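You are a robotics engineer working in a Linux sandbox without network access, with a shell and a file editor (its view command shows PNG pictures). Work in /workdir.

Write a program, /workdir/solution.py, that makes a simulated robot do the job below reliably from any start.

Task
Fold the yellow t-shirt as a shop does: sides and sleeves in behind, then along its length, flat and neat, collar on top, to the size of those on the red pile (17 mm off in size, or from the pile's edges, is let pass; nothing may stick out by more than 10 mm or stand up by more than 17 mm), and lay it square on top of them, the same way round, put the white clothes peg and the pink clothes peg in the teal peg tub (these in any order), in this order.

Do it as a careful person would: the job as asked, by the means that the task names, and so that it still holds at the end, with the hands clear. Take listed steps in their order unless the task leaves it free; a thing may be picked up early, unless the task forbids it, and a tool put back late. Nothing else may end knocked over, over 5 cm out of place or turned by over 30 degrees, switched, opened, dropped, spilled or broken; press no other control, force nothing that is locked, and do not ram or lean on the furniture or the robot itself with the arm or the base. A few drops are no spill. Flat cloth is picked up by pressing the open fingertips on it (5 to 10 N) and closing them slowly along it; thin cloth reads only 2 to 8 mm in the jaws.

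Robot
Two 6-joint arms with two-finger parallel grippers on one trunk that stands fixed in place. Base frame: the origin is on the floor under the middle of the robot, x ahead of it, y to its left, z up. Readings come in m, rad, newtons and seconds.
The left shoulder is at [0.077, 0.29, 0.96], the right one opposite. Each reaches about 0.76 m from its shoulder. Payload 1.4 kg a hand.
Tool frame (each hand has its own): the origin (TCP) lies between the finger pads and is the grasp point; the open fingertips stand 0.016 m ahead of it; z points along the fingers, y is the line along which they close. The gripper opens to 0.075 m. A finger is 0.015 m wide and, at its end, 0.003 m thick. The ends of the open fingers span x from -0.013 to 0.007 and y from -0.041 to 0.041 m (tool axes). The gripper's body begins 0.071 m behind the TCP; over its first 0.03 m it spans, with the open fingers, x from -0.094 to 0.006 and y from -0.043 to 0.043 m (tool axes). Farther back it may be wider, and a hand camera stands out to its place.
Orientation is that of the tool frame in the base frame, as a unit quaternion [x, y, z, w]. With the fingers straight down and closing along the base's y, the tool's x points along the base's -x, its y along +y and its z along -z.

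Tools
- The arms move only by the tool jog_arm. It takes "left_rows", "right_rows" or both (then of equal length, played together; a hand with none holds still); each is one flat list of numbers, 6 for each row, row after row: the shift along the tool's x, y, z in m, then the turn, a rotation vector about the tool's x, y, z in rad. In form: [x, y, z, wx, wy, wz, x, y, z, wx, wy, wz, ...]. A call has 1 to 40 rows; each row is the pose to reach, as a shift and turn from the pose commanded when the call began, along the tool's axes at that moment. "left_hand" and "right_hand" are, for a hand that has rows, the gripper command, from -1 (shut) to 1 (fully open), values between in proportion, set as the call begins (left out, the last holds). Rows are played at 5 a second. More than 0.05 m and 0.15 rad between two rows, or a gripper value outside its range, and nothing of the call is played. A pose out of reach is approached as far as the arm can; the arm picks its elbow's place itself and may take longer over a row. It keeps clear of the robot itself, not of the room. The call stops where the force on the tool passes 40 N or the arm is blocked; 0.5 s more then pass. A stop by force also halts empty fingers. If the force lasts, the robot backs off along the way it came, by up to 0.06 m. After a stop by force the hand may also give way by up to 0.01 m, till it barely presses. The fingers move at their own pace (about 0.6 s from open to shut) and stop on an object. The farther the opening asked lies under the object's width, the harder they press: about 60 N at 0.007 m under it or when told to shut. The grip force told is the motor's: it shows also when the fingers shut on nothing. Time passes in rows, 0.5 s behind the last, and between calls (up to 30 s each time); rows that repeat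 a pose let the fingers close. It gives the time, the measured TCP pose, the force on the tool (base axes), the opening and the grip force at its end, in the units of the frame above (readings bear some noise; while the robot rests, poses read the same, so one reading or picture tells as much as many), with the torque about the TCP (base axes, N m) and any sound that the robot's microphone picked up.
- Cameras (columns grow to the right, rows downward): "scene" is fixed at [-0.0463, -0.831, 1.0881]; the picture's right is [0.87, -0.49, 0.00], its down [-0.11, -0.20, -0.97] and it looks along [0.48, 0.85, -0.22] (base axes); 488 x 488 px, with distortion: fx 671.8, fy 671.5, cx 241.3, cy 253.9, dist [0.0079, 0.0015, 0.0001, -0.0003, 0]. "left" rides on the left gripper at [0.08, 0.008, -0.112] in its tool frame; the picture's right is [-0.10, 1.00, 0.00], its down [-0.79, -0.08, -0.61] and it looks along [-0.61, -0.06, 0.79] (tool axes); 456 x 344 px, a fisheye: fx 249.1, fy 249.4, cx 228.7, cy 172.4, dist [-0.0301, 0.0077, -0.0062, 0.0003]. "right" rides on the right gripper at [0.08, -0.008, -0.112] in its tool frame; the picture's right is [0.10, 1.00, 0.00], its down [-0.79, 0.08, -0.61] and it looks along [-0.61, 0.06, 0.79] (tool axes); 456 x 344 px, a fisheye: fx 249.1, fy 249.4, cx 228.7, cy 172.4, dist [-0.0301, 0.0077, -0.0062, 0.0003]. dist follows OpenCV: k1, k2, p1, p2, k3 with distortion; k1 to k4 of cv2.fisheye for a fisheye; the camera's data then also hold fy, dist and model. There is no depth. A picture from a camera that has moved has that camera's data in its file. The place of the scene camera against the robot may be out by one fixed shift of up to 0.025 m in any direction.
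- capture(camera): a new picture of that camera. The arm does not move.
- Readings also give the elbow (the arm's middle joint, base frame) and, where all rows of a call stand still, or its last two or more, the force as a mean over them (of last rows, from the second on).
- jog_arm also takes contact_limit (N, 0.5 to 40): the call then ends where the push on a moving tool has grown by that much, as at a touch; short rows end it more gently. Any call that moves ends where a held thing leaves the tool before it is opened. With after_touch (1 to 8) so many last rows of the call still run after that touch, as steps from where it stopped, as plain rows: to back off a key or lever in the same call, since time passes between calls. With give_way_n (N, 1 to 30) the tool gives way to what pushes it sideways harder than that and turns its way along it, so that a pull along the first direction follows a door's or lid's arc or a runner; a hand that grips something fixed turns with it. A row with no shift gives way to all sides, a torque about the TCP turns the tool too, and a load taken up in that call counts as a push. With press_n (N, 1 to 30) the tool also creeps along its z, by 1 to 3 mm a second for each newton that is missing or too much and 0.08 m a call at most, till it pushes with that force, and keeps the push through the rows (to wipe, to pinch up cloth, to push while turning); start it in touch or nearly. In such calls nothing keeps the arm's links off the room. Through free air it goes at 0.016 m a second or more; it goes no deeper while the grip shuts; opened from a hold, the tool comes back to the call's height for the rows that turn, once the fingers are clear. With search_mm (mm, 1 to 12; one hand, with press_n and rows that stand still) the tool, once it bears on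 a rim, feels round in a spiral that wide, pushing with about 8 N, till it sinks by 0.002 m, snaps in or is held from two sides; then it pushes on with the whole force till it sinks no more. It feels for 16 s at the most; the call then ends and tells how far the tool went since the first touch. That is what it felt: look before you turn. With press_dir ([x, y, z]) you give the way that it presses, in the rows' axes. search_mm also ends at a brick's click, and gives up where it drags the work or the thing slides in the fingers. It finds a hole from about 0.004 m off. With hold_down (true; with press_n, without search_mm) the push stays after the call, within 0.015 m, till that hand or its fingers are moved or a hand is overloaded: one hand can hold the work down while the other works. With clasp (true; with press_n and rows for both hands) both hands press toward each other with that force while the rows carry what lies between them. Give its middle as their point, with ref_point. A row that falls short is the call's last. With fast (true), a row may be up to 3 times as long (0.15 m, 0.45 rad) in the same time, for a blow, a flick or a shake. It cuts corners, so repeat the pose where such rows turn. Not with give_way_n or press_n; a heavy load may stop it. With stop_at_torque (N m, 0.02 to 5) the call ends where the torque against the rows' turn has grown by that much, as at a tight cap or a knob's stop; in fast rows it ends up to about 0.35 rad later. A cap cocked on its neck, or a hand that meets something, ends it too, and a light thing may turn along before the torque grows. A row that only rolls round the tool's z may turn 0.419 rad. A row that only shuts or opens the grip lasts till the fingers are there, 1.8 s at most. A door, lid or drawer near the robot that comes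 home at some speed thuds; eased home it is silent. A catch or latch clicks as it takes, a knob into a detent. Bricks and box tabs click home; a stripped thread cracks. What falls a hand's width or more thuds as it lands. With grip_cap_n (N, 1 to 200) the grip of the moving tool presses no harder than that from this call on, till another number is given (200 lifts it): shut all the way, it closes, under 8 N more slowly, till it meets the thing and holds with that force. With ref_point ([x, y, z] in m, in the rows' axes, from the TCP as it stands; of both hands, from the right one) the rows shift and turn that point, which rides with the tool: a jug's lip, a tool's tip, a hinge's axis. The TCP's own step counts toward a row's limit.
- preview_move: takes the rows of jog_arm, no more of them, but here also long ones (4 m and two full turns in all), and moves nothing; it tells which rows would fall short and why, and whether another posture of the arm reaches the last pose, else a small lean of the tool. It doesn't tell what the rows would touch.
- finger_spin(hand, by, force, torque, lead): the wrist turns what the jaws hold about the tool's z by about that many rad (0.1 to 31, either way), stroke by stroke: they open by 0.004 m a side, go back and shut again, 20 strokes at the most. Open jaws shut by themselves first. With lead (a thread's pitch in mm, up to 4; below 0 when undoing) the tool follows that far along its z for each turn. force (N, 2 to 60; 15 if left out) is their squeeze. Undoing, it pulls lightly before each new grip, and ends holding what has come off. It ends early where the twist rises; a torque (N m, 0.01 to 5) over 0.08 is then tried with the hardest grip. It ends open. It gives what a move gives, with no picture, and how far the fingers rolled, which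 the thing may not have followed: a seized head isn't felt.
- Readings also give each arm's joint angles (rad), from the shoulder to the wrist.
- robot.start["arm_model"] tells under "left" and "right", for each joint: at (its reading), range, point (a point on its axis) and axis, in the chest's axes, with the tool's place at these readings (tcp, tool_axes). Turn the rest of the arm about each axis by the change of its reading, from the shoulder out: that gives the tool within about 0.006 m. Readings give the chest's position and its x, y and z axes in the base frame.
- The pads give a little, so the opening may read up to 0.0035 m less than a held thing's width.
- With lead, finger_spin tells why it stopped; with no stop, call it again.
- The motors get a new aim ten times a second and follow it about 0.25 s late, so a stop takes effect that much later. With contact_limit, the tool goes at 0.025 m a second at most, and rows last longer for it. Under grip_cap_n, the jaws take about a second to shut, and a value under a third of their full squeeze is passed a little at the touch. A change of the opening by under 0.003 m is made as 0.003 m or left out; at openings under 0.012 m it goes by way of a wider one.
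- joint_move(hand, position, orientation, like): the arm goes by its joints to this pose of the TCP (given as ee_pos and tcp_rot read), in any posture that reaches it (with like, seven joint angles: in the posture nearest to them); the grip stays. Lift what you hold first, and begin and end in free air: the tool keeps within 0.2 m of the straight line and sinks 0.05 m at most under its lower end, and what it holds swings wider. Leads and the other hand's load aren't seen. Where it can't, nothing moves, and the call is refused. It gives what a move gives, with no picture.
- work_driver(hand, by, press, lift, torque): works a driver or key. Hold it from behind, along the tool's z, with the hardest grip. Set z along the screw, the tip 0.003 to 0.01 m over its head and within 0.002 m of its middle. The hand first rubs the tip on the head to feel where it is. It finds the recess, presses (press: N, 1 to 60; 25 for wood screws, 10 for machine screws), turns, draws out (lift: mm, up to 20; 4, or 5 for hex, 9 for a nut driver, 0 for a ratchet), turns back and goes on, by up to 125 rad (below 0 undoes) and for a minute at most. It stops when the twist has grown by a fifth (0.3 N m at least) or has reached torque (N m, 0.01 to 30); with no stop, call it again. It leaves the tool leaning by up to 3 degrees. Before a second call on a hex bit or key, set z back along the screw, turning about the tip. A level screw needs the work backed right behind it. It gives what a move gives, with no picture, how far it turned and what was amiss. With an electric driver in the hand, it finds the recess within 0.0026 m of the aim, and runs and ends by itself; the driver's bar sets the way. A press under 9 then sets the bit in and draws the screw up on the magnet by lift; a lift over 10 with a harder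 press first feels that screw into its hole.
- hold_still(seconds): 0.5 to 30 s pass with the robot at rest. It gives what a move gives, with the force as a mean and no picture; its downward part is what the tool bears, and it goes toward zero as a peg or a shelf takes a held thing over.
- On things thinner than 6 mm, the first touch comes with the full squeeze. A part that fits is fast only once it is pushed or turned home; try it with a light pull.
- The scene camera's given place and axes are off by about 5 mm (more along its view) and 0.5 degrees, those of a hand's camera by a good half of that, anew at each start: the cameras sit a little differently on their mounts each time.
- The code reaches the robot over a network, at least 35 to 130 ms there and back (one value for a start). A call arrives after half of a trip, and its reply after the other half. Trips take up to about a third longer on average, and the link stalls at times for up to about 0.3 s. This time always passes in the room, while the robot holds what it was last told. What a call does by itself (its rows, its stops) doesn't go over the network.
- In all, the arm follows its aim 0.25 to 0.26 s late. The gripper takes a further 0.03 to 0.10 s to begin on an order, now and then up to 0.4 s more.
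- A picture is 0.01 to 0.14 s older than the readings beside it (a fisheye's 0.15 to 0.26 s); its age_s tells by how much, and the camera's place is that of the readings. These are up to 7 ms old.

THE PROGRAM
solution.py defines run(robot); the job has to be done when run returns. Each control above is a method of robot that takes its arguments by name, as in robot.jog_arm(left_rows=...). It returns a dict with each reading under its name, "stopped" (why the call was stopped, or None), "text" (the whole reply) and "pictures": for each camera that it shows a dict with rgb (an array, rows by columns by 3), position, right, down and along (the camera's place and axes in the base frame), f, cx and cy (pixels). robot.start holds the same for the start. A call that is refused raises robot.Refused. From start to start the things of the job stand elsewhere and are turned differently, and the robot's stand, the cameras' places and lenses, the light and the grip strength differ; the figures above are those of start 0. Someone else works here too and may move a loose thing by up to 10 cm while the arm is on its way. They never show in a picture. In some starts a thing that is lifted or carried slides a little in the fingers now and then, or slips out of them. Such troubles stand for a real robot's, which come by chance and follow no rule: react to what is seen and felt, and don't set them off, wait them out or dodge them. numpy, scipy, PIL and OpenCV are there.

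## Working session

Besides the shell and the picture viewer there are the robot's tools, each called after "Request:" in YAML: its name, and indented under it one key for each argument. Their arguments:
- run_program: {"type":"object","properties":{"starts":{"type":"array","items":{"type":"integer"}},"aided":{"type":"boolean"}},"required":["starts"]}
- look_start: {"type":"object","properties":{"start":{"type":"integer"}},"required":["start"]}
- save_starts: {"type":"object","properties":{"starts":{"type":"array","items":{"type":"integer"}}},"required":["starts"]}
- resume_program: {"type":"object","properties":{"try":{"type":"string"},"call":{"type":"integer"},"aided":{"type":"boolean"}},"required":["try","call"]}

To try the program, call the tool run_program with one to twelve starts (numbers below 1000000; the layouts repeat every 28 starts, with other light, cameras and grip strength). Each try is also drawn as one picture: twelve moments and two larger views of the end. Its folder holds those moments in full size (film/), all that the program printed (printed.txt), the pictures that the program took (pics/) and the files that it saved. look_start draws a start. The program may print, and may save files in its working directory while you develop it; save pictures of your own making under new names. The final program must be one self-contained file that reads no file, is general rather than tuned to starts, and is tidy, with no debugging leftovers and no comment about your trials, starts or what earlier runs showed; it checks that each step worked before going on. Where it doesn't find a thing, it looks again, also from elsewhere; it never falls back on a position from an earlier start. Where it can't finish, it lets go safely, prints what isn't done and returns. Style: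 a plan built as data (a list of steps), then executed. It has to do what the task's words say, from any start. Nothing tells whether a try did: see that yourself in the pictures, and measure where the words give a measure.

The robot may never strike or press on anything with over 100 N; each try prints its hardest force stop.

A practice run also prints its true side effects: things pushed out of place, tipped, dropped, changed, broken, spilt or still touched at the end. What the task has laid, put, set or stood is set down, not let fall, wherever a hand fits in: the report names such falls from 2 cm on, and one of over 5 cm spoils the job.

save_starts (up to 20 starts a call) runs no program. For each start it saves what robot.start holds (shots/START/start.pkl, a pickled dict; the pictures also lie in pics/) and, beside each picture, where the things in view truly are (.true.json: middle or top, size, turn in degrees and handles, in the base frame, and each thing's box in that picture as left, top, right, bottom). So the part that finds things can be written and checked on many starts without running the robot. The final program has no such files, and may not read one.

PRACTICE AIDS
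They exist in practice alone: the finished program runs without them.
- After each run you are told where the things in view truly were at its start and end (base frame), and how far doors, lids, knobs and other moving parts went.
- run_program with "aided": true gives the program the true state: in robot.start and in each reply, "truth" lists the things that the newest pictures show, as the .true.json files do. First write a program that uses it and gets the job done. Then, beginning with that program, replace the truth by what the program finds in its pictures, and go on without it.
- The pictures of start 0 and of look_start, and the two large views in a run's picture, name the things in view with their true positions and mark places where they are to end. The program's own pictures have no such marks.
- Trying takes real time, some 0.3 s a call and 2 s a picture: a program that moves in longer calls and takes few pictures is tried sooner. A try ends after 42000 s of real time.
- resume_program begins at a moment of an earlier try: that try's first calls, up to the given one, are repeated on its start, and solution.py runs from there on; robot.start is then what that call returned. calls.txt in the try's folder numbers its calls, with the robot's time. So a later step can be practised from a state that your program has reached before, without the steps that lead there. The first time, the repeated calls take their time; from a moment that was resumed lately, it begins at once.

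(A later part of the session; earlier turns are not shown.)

```bash
cd /workdir; diff -r old/src048 src | head -700
```

```text
diff -r old/src048/e_planner.py src/e_planner.py
56,57c56,57
<     They touch down with `force`, `slide` on over the table, and shut while the hand moves on by `scoop`. To let go they
<     open by `release`. The hand gives other things a `berth`.
---
>     They touch down with `force`, the hind one lower by the angle `dip`, `slide` on over the table, and shut while the
>     hand moves on by `scoop`. To let go they open by `release`. The hand gives other things a `berth`.
60c60
<     def __init__(self, opening, force, least, release, scoop=0.0, slide=0.0, berth=0.012):
---
>     def __init__(self, opening, force, least, release, scoop=0.0, dip=0.0, slide=0.0, berth=0.012):
62c62
<         self.scoop, self.slide, self.berth = scoop, slide, berth
---
>         self.scoop, self.dip, self.slide, self.berth = scoop, dip, slide, berth
110a111
>         self.pressing, self.dip = self.level & bool(grasp and grasp.force), grasp.dip if grasp else 0.0
156a158
>             askew = y[..., 2] - self.dip * (y[..., :2] * heading(way.closing).T).sum(-1)
159,161c161,163
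<                       (read - np.clip(read, JOINT_LOW, JOINT_HIGH)) / 0.005, y[..., 2:] * self.level / 0.015,
<                       np.maximum(z[..., 2:] + 0.69, 0) * self.level / 0.01,
<                       np.maximum(0.85 - read[..., 2:3], 0) * self.level / 0.06]
---
>                       (read - np.clip(read, JOINT_LOW, JOINT_HIGH)) / 0.005, askew[..., None] * self.level / 0.015,
>                       np.maximum(z[..., 2:] + 0.69, 0) * self.pressing / 0.01,
>                       np.maximum(0.85 - read[..., 2:3], 0) * self.pressing / 0.06]
diff -r old/src048/h_hands.py src/h_hands.py
4c4
< PINCH = Grasp(0.036, 7.0, HOLDS_CLOTH, 0.018, scoop=0.018, berth=0.028)
---
> PINCH = Grasp(0.044, 7.0, HOLDS_CLOTH, 0.018, scoop=0.022, dip=0.03, berth=0.028)
diff -r old/src048/j_spread.py src/j_spread.py
104c104
< FOLD_LINE, HEM_FLAP = 0.107, 0.046
---
> FOLD_LINE, HEM_FLAP = 0.114, 0.037
166,169c166,169
<         for arm, share in itertools.product(self.rig.by_distance(sight.outline.centre), (0.0, 0.5, 0.85)):
<             near = sight.grip_near(arm.base[:2], 9.0)
<             near.place += (1 - share) * (sight.outline.centre - near.place)
<             yield "middle", {arm: near}, heap_lay(arm.side)
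---
>         for arm, share in itertools.product(self.rig.by_distance(sight.outline.centre), (0.0, 0.4, 0.65, 0.8, 0.95)):
>             place = (1 - share) * sight.outline.centre + share * sight.grip_near(arm.base[:2], 0.0).place
>             closing = arm.bearing(place) + ALONG
>             yield "middle", {arm: Grip(place + PINCH.scoop * heading(closing), closing, 0.6)}, heap_lay(arm.side)
178c178
<         if not set(self.done[-6:]) <= {"side", "fold"}:
---
>         if last != "twist" and not set(self.done[-6:]) <= {"side", "fold"}:
diff -r old/src048/k_fold.py src/k_fold.py
4c4,6
< LANDING, DRIFT = {1: 0.307, -1: 0.294}, 0.013
---
> LANDING, DRIFT = {1: 0.31, -1: 0.297}, 0.013
> HEM_ARC = [(0, 0, -0.003), (0.03, 0, 0.015), (0.3, 0, 0.035), (0.7, 0, 0.035), (1, 0, 0.015)]
> SLEEVE_ARC = [(0, 0, -0.003), (0.03, 0, 0.02), (0.2, 0, 0.08), (0.5, -0.01, 0.1), (0.82, -0.02, 0.06), (1, 0.015, 0.026)]
59a62,65
>     def give_up_twisted(self):
>         self.spreader.done.append("twist")
>         raise Trouble("the shirt lies twisted")
> 
64a71,72
>         if grips and norm(grips[self.rig.left].place - grips[self.rig.right].place) < 0.335:
>             self.give_up_twisted()
70c78
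<             raise Trouble("the shirt does not lie flat and face down")
---
>             self.give_up_twisted()
73c81
<         if askew > 0.022 or strip.farthest(-1.0, 0.1)[0] > -0.21:
---
>         if askew > 0.02 or strip.farthest(-1.0, 0.1)[0] > -0.21:
76,81c84,88
<     def turn_in(self, held, width, closing, rise, shift):
<         """Turns the held point over the second fold, on a low arc."""
<         frame, goal = self.frame, np.array([STRIP_WIDTH - 2 * width - held[0], held[1] + shift])
<         arc = ((0, -0.003, 0.8), (0.03, 0.015, 0.8), (0.3, rise, 0.6), (0.7, rise, 0.3), (1, 0.005 + 0.3 * rise, 0.15))
<         stations = [station(frame(held + (goal - held) * share), height, frame.turn + closing * (1 - 2 * share), 0.3,
<                             -share, tilt) for share, height, tilt in arc]
---
>     def turn_in(self, held, width, closing, arc):
>         """Turns the held point over the second fold; the `arc` lists shares of the way, shifts toward the collar, heights."""
>         frame, way = self.frame, STRIP_WIDTH - 2 * width - 2 * held[0]
>         stations = [station(frame(held + (way * share, shift)), height, frame.turn + closing * (1 - 2 * share), 0.3,
>                             -share, 0.8 - 0.65 * share) for share, shift, height in arc]
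85c92
<         self.turn_in(self.strip(1).farthest(-1.0, -1.0) + (0.024, 0.012), HEM_WIDTH, 0.0, 0.035, 0.0)
---
>         self.turn_in(self.strip(1).farthest(-1.0, -1.0) + (0.024, 0.012), HEM_WIDTH, 0.0, HEM_ARC)
88c95
<         self.turn_in(self.strip(1).farthest(-1.0, 0.1) + (0.027, 0.0), STRIP_WIDTH, 0.6, 0.07, 0.012)
---
>         self.turn_in(self.strip(1).farthest(-1.0, 0.1) + (0.027, 0.0), STRIP_WIDTH, 0.6, SLEEVE_ARC)
diff -r old/src048/l_stack.py src/l_stack.py
4,6c4,6
< WEDGE_HEIGHT, WEDGE_LEAN, WEDGE_INSET = 0.036, 1.35, np.array([-0.028, 0.052])
< TRAIL, TRAIL_LENGTH, TWIST_GAIN = -0.8, 0.2, 6.0
< BOARDING, BOARDING_LENGTH, BOARDING_LIFT = np.array([-0.093, 0.1, 0.5]), 0.24, 1.33
---
> WEDGE_HEIGHT, WEDGE_LEAN, WEDGE_INSET, HAULED_INSET = 0.036, 1.35, (-0.028, 0.052), (-0.021, 0.043)
> TRAIL, TRAIL_LENGTH, TWIST_GAIN, RELEASE_DRAG = -0.8, 0.2, 6.0, (0.0035, -0.0045)
> BOARDING, BOARDING_LENGTH, BOARDING_LIFT = np.array([-0.093, 0.1, 0.5]), 0.24, 0.04
7a8,15
> FREE_CORNER = Line([(-0.094, 0.04), (-0.094, -0.113), (0.0, -0.113)])
> FREE_RIM = FREE_CORNER + Line([(0.094, 0.04), (0.094, 0.089), *np.subtract(HALF_COLLAR + mirrored(HALF_COLLAR), (0.0, 0.324)),
>                                (-0.094, 0.089), (-0.094, 0.04)])
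> 
> 
> def held_at(place, hold, turn):
>     """The frame with this turn whose point `hold` lies at this place."""
>     return Frame(Frame(place, turn)(-hold), turn)
46c54
<         return np.r_[(corners[:, -1] - pile(SQUARE * FOLDED)).ravel() / 0.006,
---
>         return np.r_[(corners[:, -1] - pile(SQUARE * FOLDED - RELEASE_DRAG)).ravel() / 0.006,
52,53c60,61
<     def ways(self, short=0.0):
<         """The way of the hand till `short` before its end."""
---
>     def ways(self, short=0.0, lift=0.0):
>         """The way of the hand, now up by `lift`, till `short` before its end. Held high, the packet drags less on the pile."""
56,58c64,65
<         heights = np.interp(gaps, (0.05, 0.11), (PILE_HEIGHT, 0.0))
<         heights *= np.interp(along[-1] - along, (0.12, 0.22), (1.0, BOARDING_LIFT))
<         heights = np.minimum(heights, along + PILE_HEIGHT * (gaps[0] < 0.0 or self.distance < 0.15))
---
>         heights = np.interp(gaps, (0.05, 0.11), (1, 0)) * (PILE_HEIGHT + np.clip(2 * (along[-1] - along) - 0.03, 0, BOARDING_LIFT))
>         heights = np.r_[lift, np.minimum(heights, lift + along)[1:]]
60c67
<         self.expected = Frame(Frame(self.places, self.turns)[count - 1](-self.hold), self.turns[count - 1])
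---
>         self.expected = held_at(self.places[count - 1], self.hold, self.turns[count - 1])
71,77c78,81
<     def watch(self, arm, hold, expected):
<         """Where the held packet lies: by the free corner of its fold, and by more of its rim once none hangs down."""
<         packet = self.folder.packet
<         local = packet.frame.local(packet.outline.points)
<         corner, rim = (packet.outline.part(chosen, packet.frame)
<                        for chosen in ((local < (0.0, 0.04)).all(1), norm(local - hold) > 0.11))
<         views = self.rig.look_at(arm.partner, expected(rim.widened(0.02)[::10]), 1)
---
>     def watch(self, arm, hold, expected, lifted):
>         """Where the held packet lies. While it is `lifted`, the free corner of its fold tells no more than its turn."""
>         place = expected(hold)
>         views = self.rig.look_at(arm.partner, expected(FREE_RIM.widened(0.02)[::5]), 1)
81,87c85,93
<         fits = [sight.outline.refine(corner, Frame(Frame(expected(hold), turn)(-hold), turn), 0.04, 0.008)
<                 for turn in expected.turn + np.array([0.0, -0.25, 0.25])]
<         frame = max(fits, key=lambda fit: sight.shows(corner, fit))
<         if sight.shows(corner, frame) < 0.45 or norm(frame(hold) - expected(hold)) > 0.045:
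<             return expected
<         nearly_home = norm(frame.origin - self.scene.pile.origin) < 0.026
<         return sight.outline.refine(rim, frame, 0.02, 0.018) if nearly_home else frame
---
>         fits = [sight.outline.refine(FREE_CORNER, held_at(place, hold, expected.turn + by), 0.04, 0.008) for by in (0, -0.25, 0.25)]
>         frame = max(fits, key=lambda fit: sight.shows(FREE_CORNER, fit) - 5 * norm(fit(hold) - place))
>         hold = (self.folder.packet.size + FOLDED) / 2 * SQUARE[1] + HAULED_INSET
>         if sight.shows(FREE_CORNER, frame) < 0.3 or norm(frame(hold) - place) > 0.07:
>             return held_at(place, hold, expected.turn)
>         if lifted:
>             return held_at(place, hold, expected.turn + 0.6 * np.clip(frame.turn - 0.05 - expected.turn, -0.35, 0.35))
>         frame = sight.outline.refine(FREE_RIM, frame, 0.02, 0.018)
>         return held_at(place, hold + np.clip(frame.local(place) - hold, -0.012, 0.012), frame.turn)
92c98
<         for short in (0.085, 0.045, 0.02, 0.008, 0.0):
---
>         for short in (0.085, 0.04, 0.022, 0.008, 0.0):
96c102
<             if haul.length < short + 0.004:
---
>             if short and haul.length < short + 0.004:
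98c104
<             course = Course(haul.ways(short), self.scene.blocks())
---
>             course = Course(haul.ways(short, place[2] - TABLE - WEDGE_HEIGHT), self.scene.blocks())
102,103c108,109
<                 frame = self.watch(arm, hold, haul.expected)
<                 entry -= np.clip(frame.turn - haul.expected.turn, -0.2, 0.2) * (short > 0.04)
---
>                 frame = self.watch(arm, hold, haul.expected, short > 0.03)
>                 entry -= np.clip(frame.turn - haul.expected.turn, -0.2, 0.2) * (short > 0.03)
118a125,146
>         self.scene.things["pile"].top += 0.04
> 
>     def stoops(self):
>         """Tracks that bring a hand's camera down to look level over the pile, each with its arm and its ease."""
>         for arm, facing, side in itertools.product(self.rig.arms, np.arange(-2.4, 2.4, 0.1), (-1, 1)):
>             tool = tool_frame(facing, 1.1, side * ALONG)
>             place = self.scene.pile.origin - 0.31 * heading(facing - 0.44 * side) - (tool @ arm.mount[0])[:2]
>             track = np.array([arm.joints_for(above(place, height), tool) for height in (0.16, 0.12, 0.08, 0.045, 0.027)])
>             balls = bodies(arm.base, track + arm.error[:6])[3]
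>             gap = min((block.gap(balls) - BALLS)[:, :10].min() for block in self.scene.blocks() + TRUNK)
>             ease = min(gap / 0.03, (track - JOINT_LOW).min() / 0.1, (JOINT_HIGH - track).min() / 0.1)
>             if ease > 1 and self.scene.on_table(place):
>                 yield arm, track, min(ease, 2) - abs(track[-1, 4])
> 
>     def profile(self, arm, track):
>         self.rig.rest(*self.rig.arms)
>         self.rig.swing({arm: track[0]}, {arm: 0.0}, floor=0.16)
>         self.rig.play({arm: track}, settle=2)
>         view = self.rig.snap(arm)
>         if not self.rig.play({arm: track[::-1]}):
>             self.rig.recover(arm)
>         return view
diff -r old/src048/m_pegs.py src/m_pegs.py
12,14c12,13
<     @staticmethod
<     def ways(arm, peg, place, turn, height):
<         closing = peg.turn + np.pi / 2
---
>     def ways(self, arm, peg, place, turn, height):
>         """The way of a peg to this place, no higher than the things between require."""
16,19c15,21
<         final = closing + swing + wrap(turn - peg.turn - swing, np.pi)
<         stops = ((peg.centre, 0.0, closing, 0.06), (peg.centre, 0.08, closing, 0.3), (place, 0.08, final, 0.15),
<                  (place, height, final, 0.1))
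<         return ways_through({arm: [station(*stop, tilt=0.4) for stop in stops]}, np.array([0.02, 0.035, 0.013]))
---
>         places = np.linspace(peg.centre, place, 12)
>         closings = peg.turn + np.pi / 2 + np.linspace(0, swing + wrap(turn - peg.turn - swing, np.pi), len(places))
>         heights = 0.025 + np.max([np.interp(block.gap(places), (0.045, 0.1), (block.top - TABLE, 0))
>                                   for block in self.scene.blocks()], 0)
>         stops = [(peg.centre, 0.0, closings[0], 0.06), *zip(places, heights, closings, np.linspace(0.3, 0.15, len(places))),
>                  (place, height, closings[-1], 0.1)]
>         return ways_through({arm: [station(*stop, tilt=0.4) for stop in stops]}, np.r_[0.02, [0.03] * 11, 0.013])
```

```bash
cd /workdir; cat src/e_planner.py src/f_shapes.py src/g_scene.py
```

```text
# ---------------------------------------------------------------- planning the arms' postures

BALLS = np.array([0.02, 0.03, 0.03, 0.05, 0.038, 0.027, 0.016, 0.048, 0.046, 0.06, 0.048, 0.045, 0.05, 0.04, 0.04, 0.04])
TRANSIT_ROWS, HOVER_HEIGHTS, HOVER_ASIDE = 7, (0.085, 0.05, 0.025, 0.01), (0.06, 0.025, 0.0, 0.0)
TOUCH_ROW = TRANSIT_ROWS + len(HOVER_HEIGHTS)
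OPEN_ROW, HOLD_ROW = TOUCH_ROW + 1, TOUCH_ROW + 2


def bodies(base, q):
    """For many postures at once: the fingertips, the tool's y and z axes, and the centres of the arm's BALLS."""
    swing, lift, bend, tilt, yaw, roll = np.moveaxis(q[..., None], -2, 0)
    out = np.concatenate([np.cos(swing), np.sin(swing), 0 * swing], -1)
    side = out[..., [1, 0, 2]] * [-1, 1, 0]

    def ray(angle):
        return np.sin(angle) * out + np.cos(angle) * UP

    elbow = base + SHOULDER * out + UPPER_ARM * ray(lift)
    knuckle = elbow + FOREARM * ray(lift + bend + FOREARM_BEND)
    back, ahead, under = -ray(lift + bend), ray(lift + bend + tilt), ray(lift + bend + tilt + np.pi / 2)
    wrist = knuckle + WRIST * ahead
    across, z = np.cos(yaw) * side + np.sin(yaw) * ahead, np.cos(yaw) * ahead - np.sin(yaw) * side
    x, y = np.cos(roll) * under + np.sin(roll) * across, np.cos(roll) * across - np.sin(roll) * under
    tip = wrist + TIP[0] * x + TIP[2] * z
    roots = tip - 0.03 * x - 0.07 * z
    return tip, y, z, np.stack([
        tip - 0.008 * x - 0.035 * z, roots + 0.033 * y, roots - 0.033 * y, wrist + 0.082 * z, wrist + 0.04 * z,
        tip + 0.08 * x - 0.13 * z, tip + 0.035 * x - 0.13 * z, wrist, wrist - 0.045 * under, knuckle,
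        knuckle + 0.08 * back, knuckle + 0.16 * back, knuckle + 0.24 * back,
        *(base + share * (elbow - base) for share in (0.25, 0.5, 0.75))], -2)


class Block:
    """An upright box that the arms keep clear of."""

    def __init__(self, centre, turn, half, top):
        self.centre, self.turn, self.half, self.top = np.asarray(centre, float), turn, np.asarray(half, float), top

    def beyond(self, places):
        return abs((np.asarray(places)[..., :2] - self.centre) @ rot_z(self.turn)[:2, :2]) - self.half

    def gap(self, places):
        """Signed distance of places (x, y) or points (x, y, z)."""
        over = self.beyond(places)
        if np.shape(places)[-1] == 3:
            over = np.concatenate([over, places[..., 2:] - self.top], -1)
        return norm(np.maximum(over, 0)) + np.minimum(over.max(-1), 0)


TRUNK = [Block((0.0, 0.0), 0.0, (0.158, 0.445), 0.897), Block((0.0, 0.0), 0.0, (0.03, 0.03), 2.0)]


class Grasp:
    """How the open fingers take hold, and the `least` that they then hold.

    They touch down with `force`, the hind one lower by the angle `dip`, `slide` on over the table, and shut while the
    hand moves on by `scoop`. To let go they open by `release`. The hand gives other things a `berth`.
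    """

    def __init__(self, opening, force, least, release, scoop=0.0, dip=0.0, slide=0.0, berth=0.012):
        self.opening, self.force, self.least, self.release = opening, force, least, release
        self.scoop, self.dip, self.slide, self.berth = scoop, dip, slide, berth


class Way:
    """Where a hand's fingertips are to be row by row, the direction in which they close, and their lean that way.

    `twist`, `tilt` and `slack` say by how much the closing, the pointing and the place may comfortably be off.
    """

    def __init__(self, places, closing, twist, lean=0.0, tilt=0.8, slack=0.001):
        self.places = np.array(places, float)
        self.closing, self.twist, self.lean, self.tilt, self.slack = (np.broadcast_to(v, len(self.places)).astype(float)
                                                                      for v in (closing, twist, lean, tilt, slack))
        self.pointing = np.c_[(heading(self.closing) * np.sin(self.lean)).T, -np.cos(self.lean)]

    @classmethod
    def like(cls, places, tool, slack):
        """A way on which the hand keeps this orientation."""
        way = cls(places, angle_of(np.cross(UP, tool[:, 0]) if abs(tool[2, 1]) > 0.7 else tool[:, 1]), 0.2, 0.0, 0.3, slack)
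        way.pointing[:] = tool[:, 2]
        return way

    def with_approach(self, grasp, side):
        """The way with an approach before it that comes down from the arm's own `side`."""
        first, inward = np.r_[np.zeros(HOLD_ROW, int), :len(self.places)], heading(self.closing[0])
        way = Way(*(v[first] for v in (self.places, self.closing, self.twist, self.lean, self.tilt, self.slack)))
        way.places[:HOLD_ROW] -= grasp.scoop * np.r_[inward * np.cos(self.lean[0]), np.sin(self.lean[0])]
        way.places[:OPEN_ROW, :2] -= grasp.slide * inward
        way.places[:TOUCH_ROW, 2] += np.r_[[0.15] * TRANSIT_ROWS, HOVER_HEIGHTS]
        way.places[TRANSIT_ROWS:TOUCH_ROW, 1] += side * np.array(HOVER_ASIDE)
        way.slack[TRANSIT_ROWS:TOUCH_ROW] += 0.2 * np.array(HOVER_ASIDE)
        way.twist[:TRANSIT_ROWS] = way.tilt[:TRANSIT_ROWS] = way.slack[:TRANSIT_ROWS] = 9.0
        return way


class Course:
    """Joint tracks along the hands' ways that keep within the joints' ranges and clear of everything.

    With a `grasp`, they begin with the approach that it needs.
    """

    def __init__(self, ways, blocks, grasp=None):
        self.arms, self.blocks, self.grasp = list(ways), blocks, grasp
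        self.ways = [way.with_approach(grasp, arm.sign * (len(ways) - 1)) if grasp else way for arm, way in ways.items()]
        self.length, self.row = len(self.ways[0].places), HOLD_ROW if grasp else 0
        rows = np.arange(self.length)[:, None]
        self.transit = (rows < TRANSIT_ROWS) & bool(grasp)
        self.berth = np.r_[0.012, 0.012, [grasp.berth if grasp else 0.012] * 7] + 0.02 * self.transit
        self.level = (rows == TOUCH_ROW) & bool(grasp and not grasp.slide)
        self.pressing, self.dip = self.level & bool(grasp and grasp.force), grasp.dip if grasp else 0.0
        self.start = np.concatenate([arm.aim + arm.joint_error(arm.aim) for arm in self.arms])
        self.idle = [bodies(arm.partner.base, arm.partner.aim)[3] for arm in self.arms]
        guesses = itertools.product(*(self.guesses(arm, way) for arm, way in zip(self.arms, self.ways)))
        rough = min((self.improve(np.hstack(guess), 7) for guess in guesses), key=lambda result: result[0])
        self.cost, q = self.improve(rough[1], 25)
        jumps = np.diff(q[self.row:], axis=0, prepend=q[[self.row]] if grasp else self.start[None])
        self.fault = max(abs(self.strains(q)[0]).max(), abs(jumps).max() / 0.12)
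        self.sound = self.fault < 5
        self.tracks = {arm: np.array([row - arm.joint_error(row) for row in q[:, 6 * i:6 * i + 6]])
                       for i, arm in enumerate(self.arms)}

    def part(self, rows):
        return {arm: np.array([np.interp(rows, np.arange(self.length), joint) for joint in track.T]).T
                for arm, track in self.tracks.items()}

    def guesses(self, arm, way):
        bearings = np.unwrap([arm.bearing(p) for p in way.places])
        rolls = np.unwrap(bearings + np.pi / 2 - way.closing, period=np.pi) * (way.twist.min() < 3)
        wanted = (rolls.max() + rolls.min()) / 2 if self.grasp else rolls[0] - arm.aim[5]
        rolls -= np.pi * np.round(wanted / np.pi)
        other = rolls - np.pi * np.sign(rolls.mean() + 1e-9)
        leans = np.clip((arm.distance(way.places) - 0.42) * 3, 0, 1.3) + 3 * np.maximum(way.places[:, 2] - 0.95, 0)
        options = [rolls] + [other] * bool(self.grasp and abs(other).max() < 2.4)
        if way.lean.min() > 1.2:
            sides = (-1, 1) if self.grasp else np.sign(arm.aimed_pose()[1][2:, 1])
            bearings, leans, options = way.closing, way.lean, np.outer(sides, np.full(self.length, np.pi / 2))
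        if not self.grasp:
            yield np.tile(arm.aim, (self.length, 1))
        for option in options:
            q = np.array([inverse(arm.base, p, tool_frame(bearing, min(lean, 1.7), roll))
                          for p, bearing, lean, roll in zip(way.places, bearings, leans, np.clip(option, -1.9, 1.9))])
            if self.grasp:
                q[:TRANSIT_ROWS] = np.linspace(arm.aim, q[0], TRANSIT_ROWS + 1)[1:]
            yield np.clip(q, JOINT_LOW + 0.1, JOINT_HIGH)

    def strains(self, q):
        """What must hold and what is only wished for, each scaled so that 1 is slight."""
        musts, wishes, balls = [], [], []
        for i, (arm, way) in enumerate(zip(self.arms, self.ways)):
            joints = q[..., 6 * i:6 * i + 6]
            read = joints - arm.error[:6]
            tip, y, z, centres = bodies(arm.base + arm.error[22:25], joints)
            balls.append(np.stack([centres, bodies(arm.base, read)[3]]))
            hand = balls[-1][..., 1:10, :]
            gaps = [block.gap(hand[0]) - self.berth for block in self.blocks] + [block.gap(hand[1]) - 0.032 for block in TRUNK]
            gaps = np.min(gaps + [hand[0][..., 2] - TABLE - 0.002, norm(hand[1] - arm.base) - 0.082], 0) - BALLS[1:10]
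            askew = y[..., 2] - self.dip * (y[..., :2] * heading(way.closing).T).sum(-1)
            musts += [(tip - way.places) / way.slack[:, None], np.minimum(gaps, 0) / 0.002,
                      np.maximum(TABLE + 0.1 - tip[..., 2:], 0) * self.transit / 0.005,
                      (read - np.clip(read, JOINT_LOW, JOINT_HIGH)) / 0.005, askew[..., None] * self.level / 0.015,
                      np.maximum(z[..., 2:] + 0.69, 0) * self.pressing / 0.01,
                      np.maximum(0.85 - read[..., 2:3], 0) * self.pressing / 0.06]
            astray = y[..., 0] * np.sin(way.closing) - y[..., 1] * np.cos(way.closing)
            wishes += [np.stack([astray, 0.7 * (y * way.pointing).sum(-1)], -1) / way.twist[:, None],
                       (z - way.pointing) / way.tilt[:, None], np.maximum(1.2 - read[..., 2:3], 0) / 0.35]
        one, other = (balls + self.idle)[:2]
        gaps = (norm(one[..., None, :] - other[..., None, :, :]) - BALLS - BALLS[:, None]).min((0, -1))
        musts.append(np.maximum(0.028 + 0.05 * self.transit - gaps, 0) / 0.002)
        wishes.append(np.maximum(0.06 - gaps, 0) / 0.03)
        return np.concatenate(musts, -1), np.concatenate(wishes, -1)

    def improve(self, q, rounds):
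        """Damped Gauss-Newton on the strains and on the tracks' roughness."""
        count, width = q.shape
        stiffness, damping = 0.2**-2, 30.0

        def cost_of(track):
            steps = np.diff(track, axis=0, prepend=self.start[None])
            return sum((part**2).sum() for part in self.strains(track)) + stiffness * (steps**2).sum()

        cost = cost_of(q)
        for _ in range(rounds):
            strain = np.concatenate(self.strains(q + 1e-5 * np.eye(width + 1, width, -1)[:, None]), -1)
            change = ((strain[1:] - strain[0]) * 1e5).transpose(1, 0, 2)
            steps = np.diff(q, axis=0, prepend=self.start[None], append=q[-1:])
            slope = (change @ strain[0][..., None])[..., 0] - stiffness * np.diff(steps, axis=0)
            squares, bands = change @ change.transpose(0, 2, 1), np.zeros((width + 1, count, width))
            for k in range(width):
                bands[k, :, :width - k] = np.diagonal(squares, k, 1, 2)
            bands[width] = -stiffness
            diagonal = bands[0] + stiffness * np.r_[[2] * (count - 1), 1][:, None]
            for _ in range(6):
                bands[0] = diagonal + damping
                trial = q - solveh_banded(bands.reshape(width + 1, -1), slope.ravel(), lower=True).reshape(q.shape)
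                gain = cost - cost_of(trial)
                damping *= 0.4 if gain > 0 else 8
                if gain > 0:
                    q, cost = trial, cost - gain
                    break
            if gain < 0.02:
                break
        return cost, q


# ---------------------------------------------------------------- outlines and patterns

class Line:
    """Evenly spaced points along a line, with the normals to its right."""

    def __init__(self, corners, step=0.004):
        corners = np.asarray(corners, float)
        along = np.r_[0, np.cumsum(norm(np.diff(corners, axis=0)))]
        marks = np.linspace(0, along[-1], max(int(along[-1] / step), 1) + 1)
        knots = np.array([np.interp(marks, along, column) for column in corners.T]).T
        self.points, self.normals = (knots[1:] + knots[:-1]) / 2, unit(np.diff(knots, axis=0))[:, ::-1] * [1, -1]

    def __add__(self, other):
        joined = copy.copy(self)
        joined.points, joined.normals = np.r_[self.points, other.points], np.r_[self.normals, other.normals]
        return joined

    def part(self, chosen, frame):
        """The chosen points, as they lie in this frame."""
        line = copy.copy(self)
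        line.points, line.normals = frame.local(self.points[chosen]), self.normals[chosen] @ frame.axes.T
        return line

    def widened(self, by):
        return self.points + by * self.normals


class Frame:
    """Where a pattern lies on the table, or many such places at once."""

    def __init__(self, origin, turn):
        self.origin, self.turn = np.asarray(origin, float), turn
        self.across, self.up = self.axes = np.array([heading(turn).T, heading(turn + np.pi / 2).T])

    def __call__(self, *local):
        local = np.squeeze(local)
        return self.origin + local[..., :1] * self.across + local[..., 1:] * self.up

    def __getitem__(self, index):
        return Frame(self.origin[index], self.turn[index])

    def local(self, places):
        return (places - self.origin) @ self.axes.T


class Outline(Line):
    """The rim of the largest patch of a mask."""

    def __init__(self, mask, grid):
        contours = cv2.findContours(mask.astype(np.uint8), cv2.RETR_EXTERNAL, cv2.CHAIN_APPROX_NONE)[0]
        contour = max(contours, key=cv2.contourArea)
        self.grid, self.area = grid, cv2.contourArea(contour) * grid.cell**2
        self.mask = cv2.drawContours(np.zeros(mask.shape, np.uint8), [contour], 0, 1, -1)
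        rim = ndimage.gaussian_filter1d(grid.places(contour[:, 0]), 0.002 / grid.cell, axis=0, mode="wrap")
        super().__init__(np.r_[rim, rim[:1]], 0.002)
        self.normals = unit(ndimage.gaussian_filter1d(self.normals, 1.5, axis=0, mode="wrap"))
        self.points += self.normals * grid.cell / 2
        self.centre = centroid(self.points)
        self.tree = cKDTree(np.c_[self.points, 0.008 * self.normals])

    def misses(self, pattern, frame):
        """For each point of the placed pattern, how far off the rim is in place and direction, and its index."""
        return self.tree.query(np.c_[frame(pattern.points), 0.008 * pattern.normals @ frame.axes])

    def agreement(self, pattern, frame, tolerance=0.005):
        return np.exp(-0.5 * (self.misses(pattern, frame)[0] / tolerance)**2).mean()

    def refine(self, pattern, frame, reach=0.015, tolerance=0.004):
        for scale in np.geomspace(reach, tolerance, 8):
            misses, nearest = self.misses(pattern, frame)
            points, normals = frame(pattern.points), pattern.normals @ frame.axes
            pivot = points.mean(0)
            rows = np.c_[normals, (left_of((points - pivot).T).T * normals).sum(1)]
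            weighted = rows.T / (1 + (misses / scale)**2)**2
            step = np.linalg.solve(weighted @ rows + np.diag([0.3, 0.3, 0.003]),
                                   weighted @ ((self.points[nearest] - points) * normals).sum(1))
            frame = Frame(pivot + step[:2] + rot_z(step[2])[:2, :2] @ (frame.origin - pivot), frame.turn + step[2])
        return frame

    def find(self, pattern, count=8):
        """The frames in which the pattern fits best, best first."""
        points, normals, peaks = self.points[::2], self.normals[::2], []
        pivot = pattern.points.mean(0)
        for turn in np.arange(0, 2 * np.pi, 0.1):
            frame = Frame((0, 0), turn)
            i, j = np.nonzero(normals @ (pattern.normals @ frame.axes).T > 0.95)
            votes, xs, ys = np.histogram2d(*(points[i] - frame(pattern.points - pivot)[j] - self.centre).T,
                                           np.arange(-0.4, 0.4, 0.008))
            votes = cv2.GaussianBlur(votes, (0, 0), 1)
            x, y = np.unravel_index(votes.argmax(), votes.shape)
            peaks.append((votes.max(), Frame(self.centre + [xs[x] + 0.004, ys[y] + 0.004] - frame(pivot), turn)))
        frames = [self.refine(pattern, frame) for _, frame in sorted(peaks, key=lambda peak: -peak[0])[:count]]
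        return sorted(frames, key=lambda frame: -self.agreement(pattern, frame))


def mirrored(corners):
    return [(-x, y) for x, y in corners[::-1]]


def both_sides(corners):
    return {1: Line(corners), -1: Line(mirrored(corners))}


# The flat shirt: x runs across it and y up from the middle of its hem.
HALF_BODY, ARMPIT, NECK_PEAK = 0.159, 0.258, (0.051, 0.437)
SHOULDER_END, CUFF = (0.137, 0.394), [(0.195, 0.240), (0.240, 0.311)]
HALF_COLLAR = [(0.075, 0.421), (0.060, 0.427), NECK_PEAK, (0.036, 0.429), (0.02, 0.425), (0.0, 0.423)]
COLLAR = Line(HALF_COLLAR + mirrored(HALF_COLLAR))
SLOPES = both_sides([SHOULDER_END, HALF_COLLAR[0]])
SLEEVES = both_sides([(HALF_BODY, ARMPIT), *CUFF, (0.21, 0.343), (0.173, 0.373), SHOULDER_END])
SIDES = both_sides([(HALF_BODY, 0.0), (HALF_BODY, ARMPIT - 0.02)])
HEMS = both_sides([(0.0, 0.0), (HALF_BODY, 0.0)])
YOKE = COLLAR + SLOPES[1] + SLOPES[-1]
BODY = YOKE + SIDES[1] + SIDES[-1] + HEMS[1] + HEMS[-1]


class Packet:
    """The rectangle that a folded shirt fills, from its outline and roughly its turn."""

    def __init__(self, outline, turn):
        for _ in range(4):
            askew = wrap(angle_of(outline.normals.T) - turn, np.pi / 2)
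            straight = (abs(askew) < 0.25) & (Frame(outline.centre, turn).local(outline.points)[:, 1] < 0.07)
            turn += askew[straight].sum() / (straight.sum() + 1)
        frame = Frame(outline.centre, turn)
        x, y = frame.local(outline.points).T
        left, right = (np.median(x[(abs(y) < 0.06) & (side * x > 0)]) for side in (-1, 1))
        fold, top = np.median(y[(abs(x) < 0.05) & (y < 0)]), (y[x < 0].max() + y[x > 0].max()) / 2
        self.frame = Frame(frame((left + right) / 2, (fold + top) / 2), turn)
        self.size, self.outline = np.array([right - left, top - fold]), outline


# ---------------------------------------------------------------- the things on the table

PEGS = ("white peg", "pink peg")
SIZES = {"white peg": (0.07, 0.021, 0.016), "pink peg": (0.07, 0.021, 0.016), "tub": (0.11, 0.075, 0.04)}
FOLDED, PILE_HEIGHT = np.array([0.189, 0.229]), 0.042


def long_axis(outline):
    m = cv2.moments(np.float32(outline) * 1000)
    return np.arctan2(2 * m["mu11"], m["mu20"] - m["mu02"]) / 2


def shared_outline(views, grid, height, colour):
    """The outline, at this height, of what has the colour in every view that sees it."""
    mask, seen = True, False
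    for view in views:
        image, quality = rectify(view, grid, height)
        mask, seen = mask & (colour(Colours(image)) | (quality <= 0)), seen | (quality > 0)
    mask = ndimage.binary_opening(mask & seen, iterations=2)
    if mask.sum() * grid.cell**2 < 0.002:
        raise Trouble("a thing is not where it was seen before")
    return Outline(mask, grid)


class Scene:
    """Where the things lie, and where the table is free."""

    def __init__(self, rig):
        self.rig, self.survey = rig, Survey(rig)
        self.things = {}
        self.pile = self.shirt = None
        self.shirt_views = []

    def explore(self):
        self.survey.run()
        self.map_table()
        self.find_pile()
        for name in SIZES:
            self.locate(name)

    def map_table(self):
        """Finds the shirt, and beyond it where the table's other things begin."""
        grid = Grid((0.45, 0.25), 0.75, 0.01)
        places = grid.all_places()[self.survey.margin(grid.all_places()) > 0.03]
        counts = np.zeros((len(places), 3))
        for view in self.survey.views:
            colours = Colours(view.image())
            masks = np.dstack([view.clear(), colours.table, colours.shirt]) & view.clear()[..., None]
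            at = np.clip(view.pixels(on_plane(places, 0.0)), 0, [455, 343]).astype(int)
            counts += masks[at[:, 1], at[:, 0]]
        seen, bare, yellow = counts.T
        shirt = (yellow > 0.5 * seen) & (yellow > 3)
        if not shirt.any():
            raise Trouble("the yellow shirt is not in sight")
        table = Frame(np.median(places[shirt], axis=0), self.survey.table[0])
        self.shirt = disc(table.origin, 0.17)
        along = table.local(places)[:, 1]
        taken = np.sort(np.r_[along[(bare < 0.3 * seen) & (along > 0.3) & (places[:, 0] > 0.22)], [0.7] * 9])
        self.things["others"] = Block(table(0.0, taken[8] + 0.49), table.turn, (1.0, 0.5), TABLE + 0.3)
        for arm, columns in self.rig.outlooks.items():
            clear = (self.things["others"].gap(bodies(arm.base, columns[0])[3]) - BALLS).min(1) > 0.02
            self.rig.outlooks[arm] = [column[clear] for column in columns]

    def find_pile(self):
        place = self.survey.places["pile"]
        for arm in self.rig.by_distance(place):
            views = self.rig.look_round(arm, disc(place, 0.17), 3)
            outline = shared_outline(views, Grid(place, 0.2, 0.001), 0.025, lambda colours: colours.things["pile"])
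            collar = outline.find(COLLAR)[0]
            if outline.agreement(COLLAR, collar, 0.003) > 0.75:
                self.pile = Frame(Packet(outline, collar.turn).frame.origin, collar.turn)
                self.things["pile"] = Block(self.pile.origin, collar.turn, FOLDED / 2, TABLE + PILE_HEIGHT)
                return
        raise Trouble("the collar of the red pile is not to be seen")

    def sightings(self, name, place):
        for radius in (0.07, 0.3):
            for arm in self.rig.by_distance(place):
                for view in self.rig.look_round(arm, disc(place, radius), 3):
                    for outline in find_landmark(view, Colours(view.image()), name, 0.6):
                        if self.on_table(centroid(outline)) and self.things["pile"].gap(centroid(outline)) > 0.008:
                            yield outline

    def locate(self, name):
        """Looks for a peg or the tub, first where it last was, till it is seen from close by."""
        for _ in range(4):
            last = self.survey.places[name]
            outline = next(self.sightings(name, last), None)
            if outline is None:
                break
            place = self.survey.places[name] = centroid(outline)
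            if norm(place - last) < 0.03:
                size = np.array(SIZES[name])
                self.things[name] = Block(place, long_axis(outline), size[:2] / 2, TABLE + size[2])
                return self.things[name]
        raise Trouble(f"the {name} is not to be seen")

    def on_table(self, places):
        return (self.survey.margin(places) > -0.02) & (self.things["others"].gap(places) > -0.02)

    def level(self, places):
        """The height of what lies under all of these places, or None at the pile's edge."""
        gaps = self.things["pile"].gap(np.array(places))
        return 0.0 if gaps.min() > 0.012 else PILE_HEIGHT if gaps.max() < -0.012 else None

    def blocks(self, *but):
        return [block for name, block in self.things.items() if name not in but]

    def gap(self, places, *but):
        return np.min([block.gap(places) for block in self.blocks(*but) + TRUNK[:1]], 0)

    def room(self, places, *but):
        """How far these places are from the table's edges, the robot and the things."""
        return np.minimum(self.survey.margin(places), self.gap(places, *but))

    def spots(self, step, turns):
        """Frames all over the table."""
        places = Grid((0.45, 0.1), 0.65, step).all_places().reshape(-1, 2)
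        places = places[self.on_table(places)]
        return Frame(np.repeat(places, len(turns), 0), np.tile(turns, len(places)))
```

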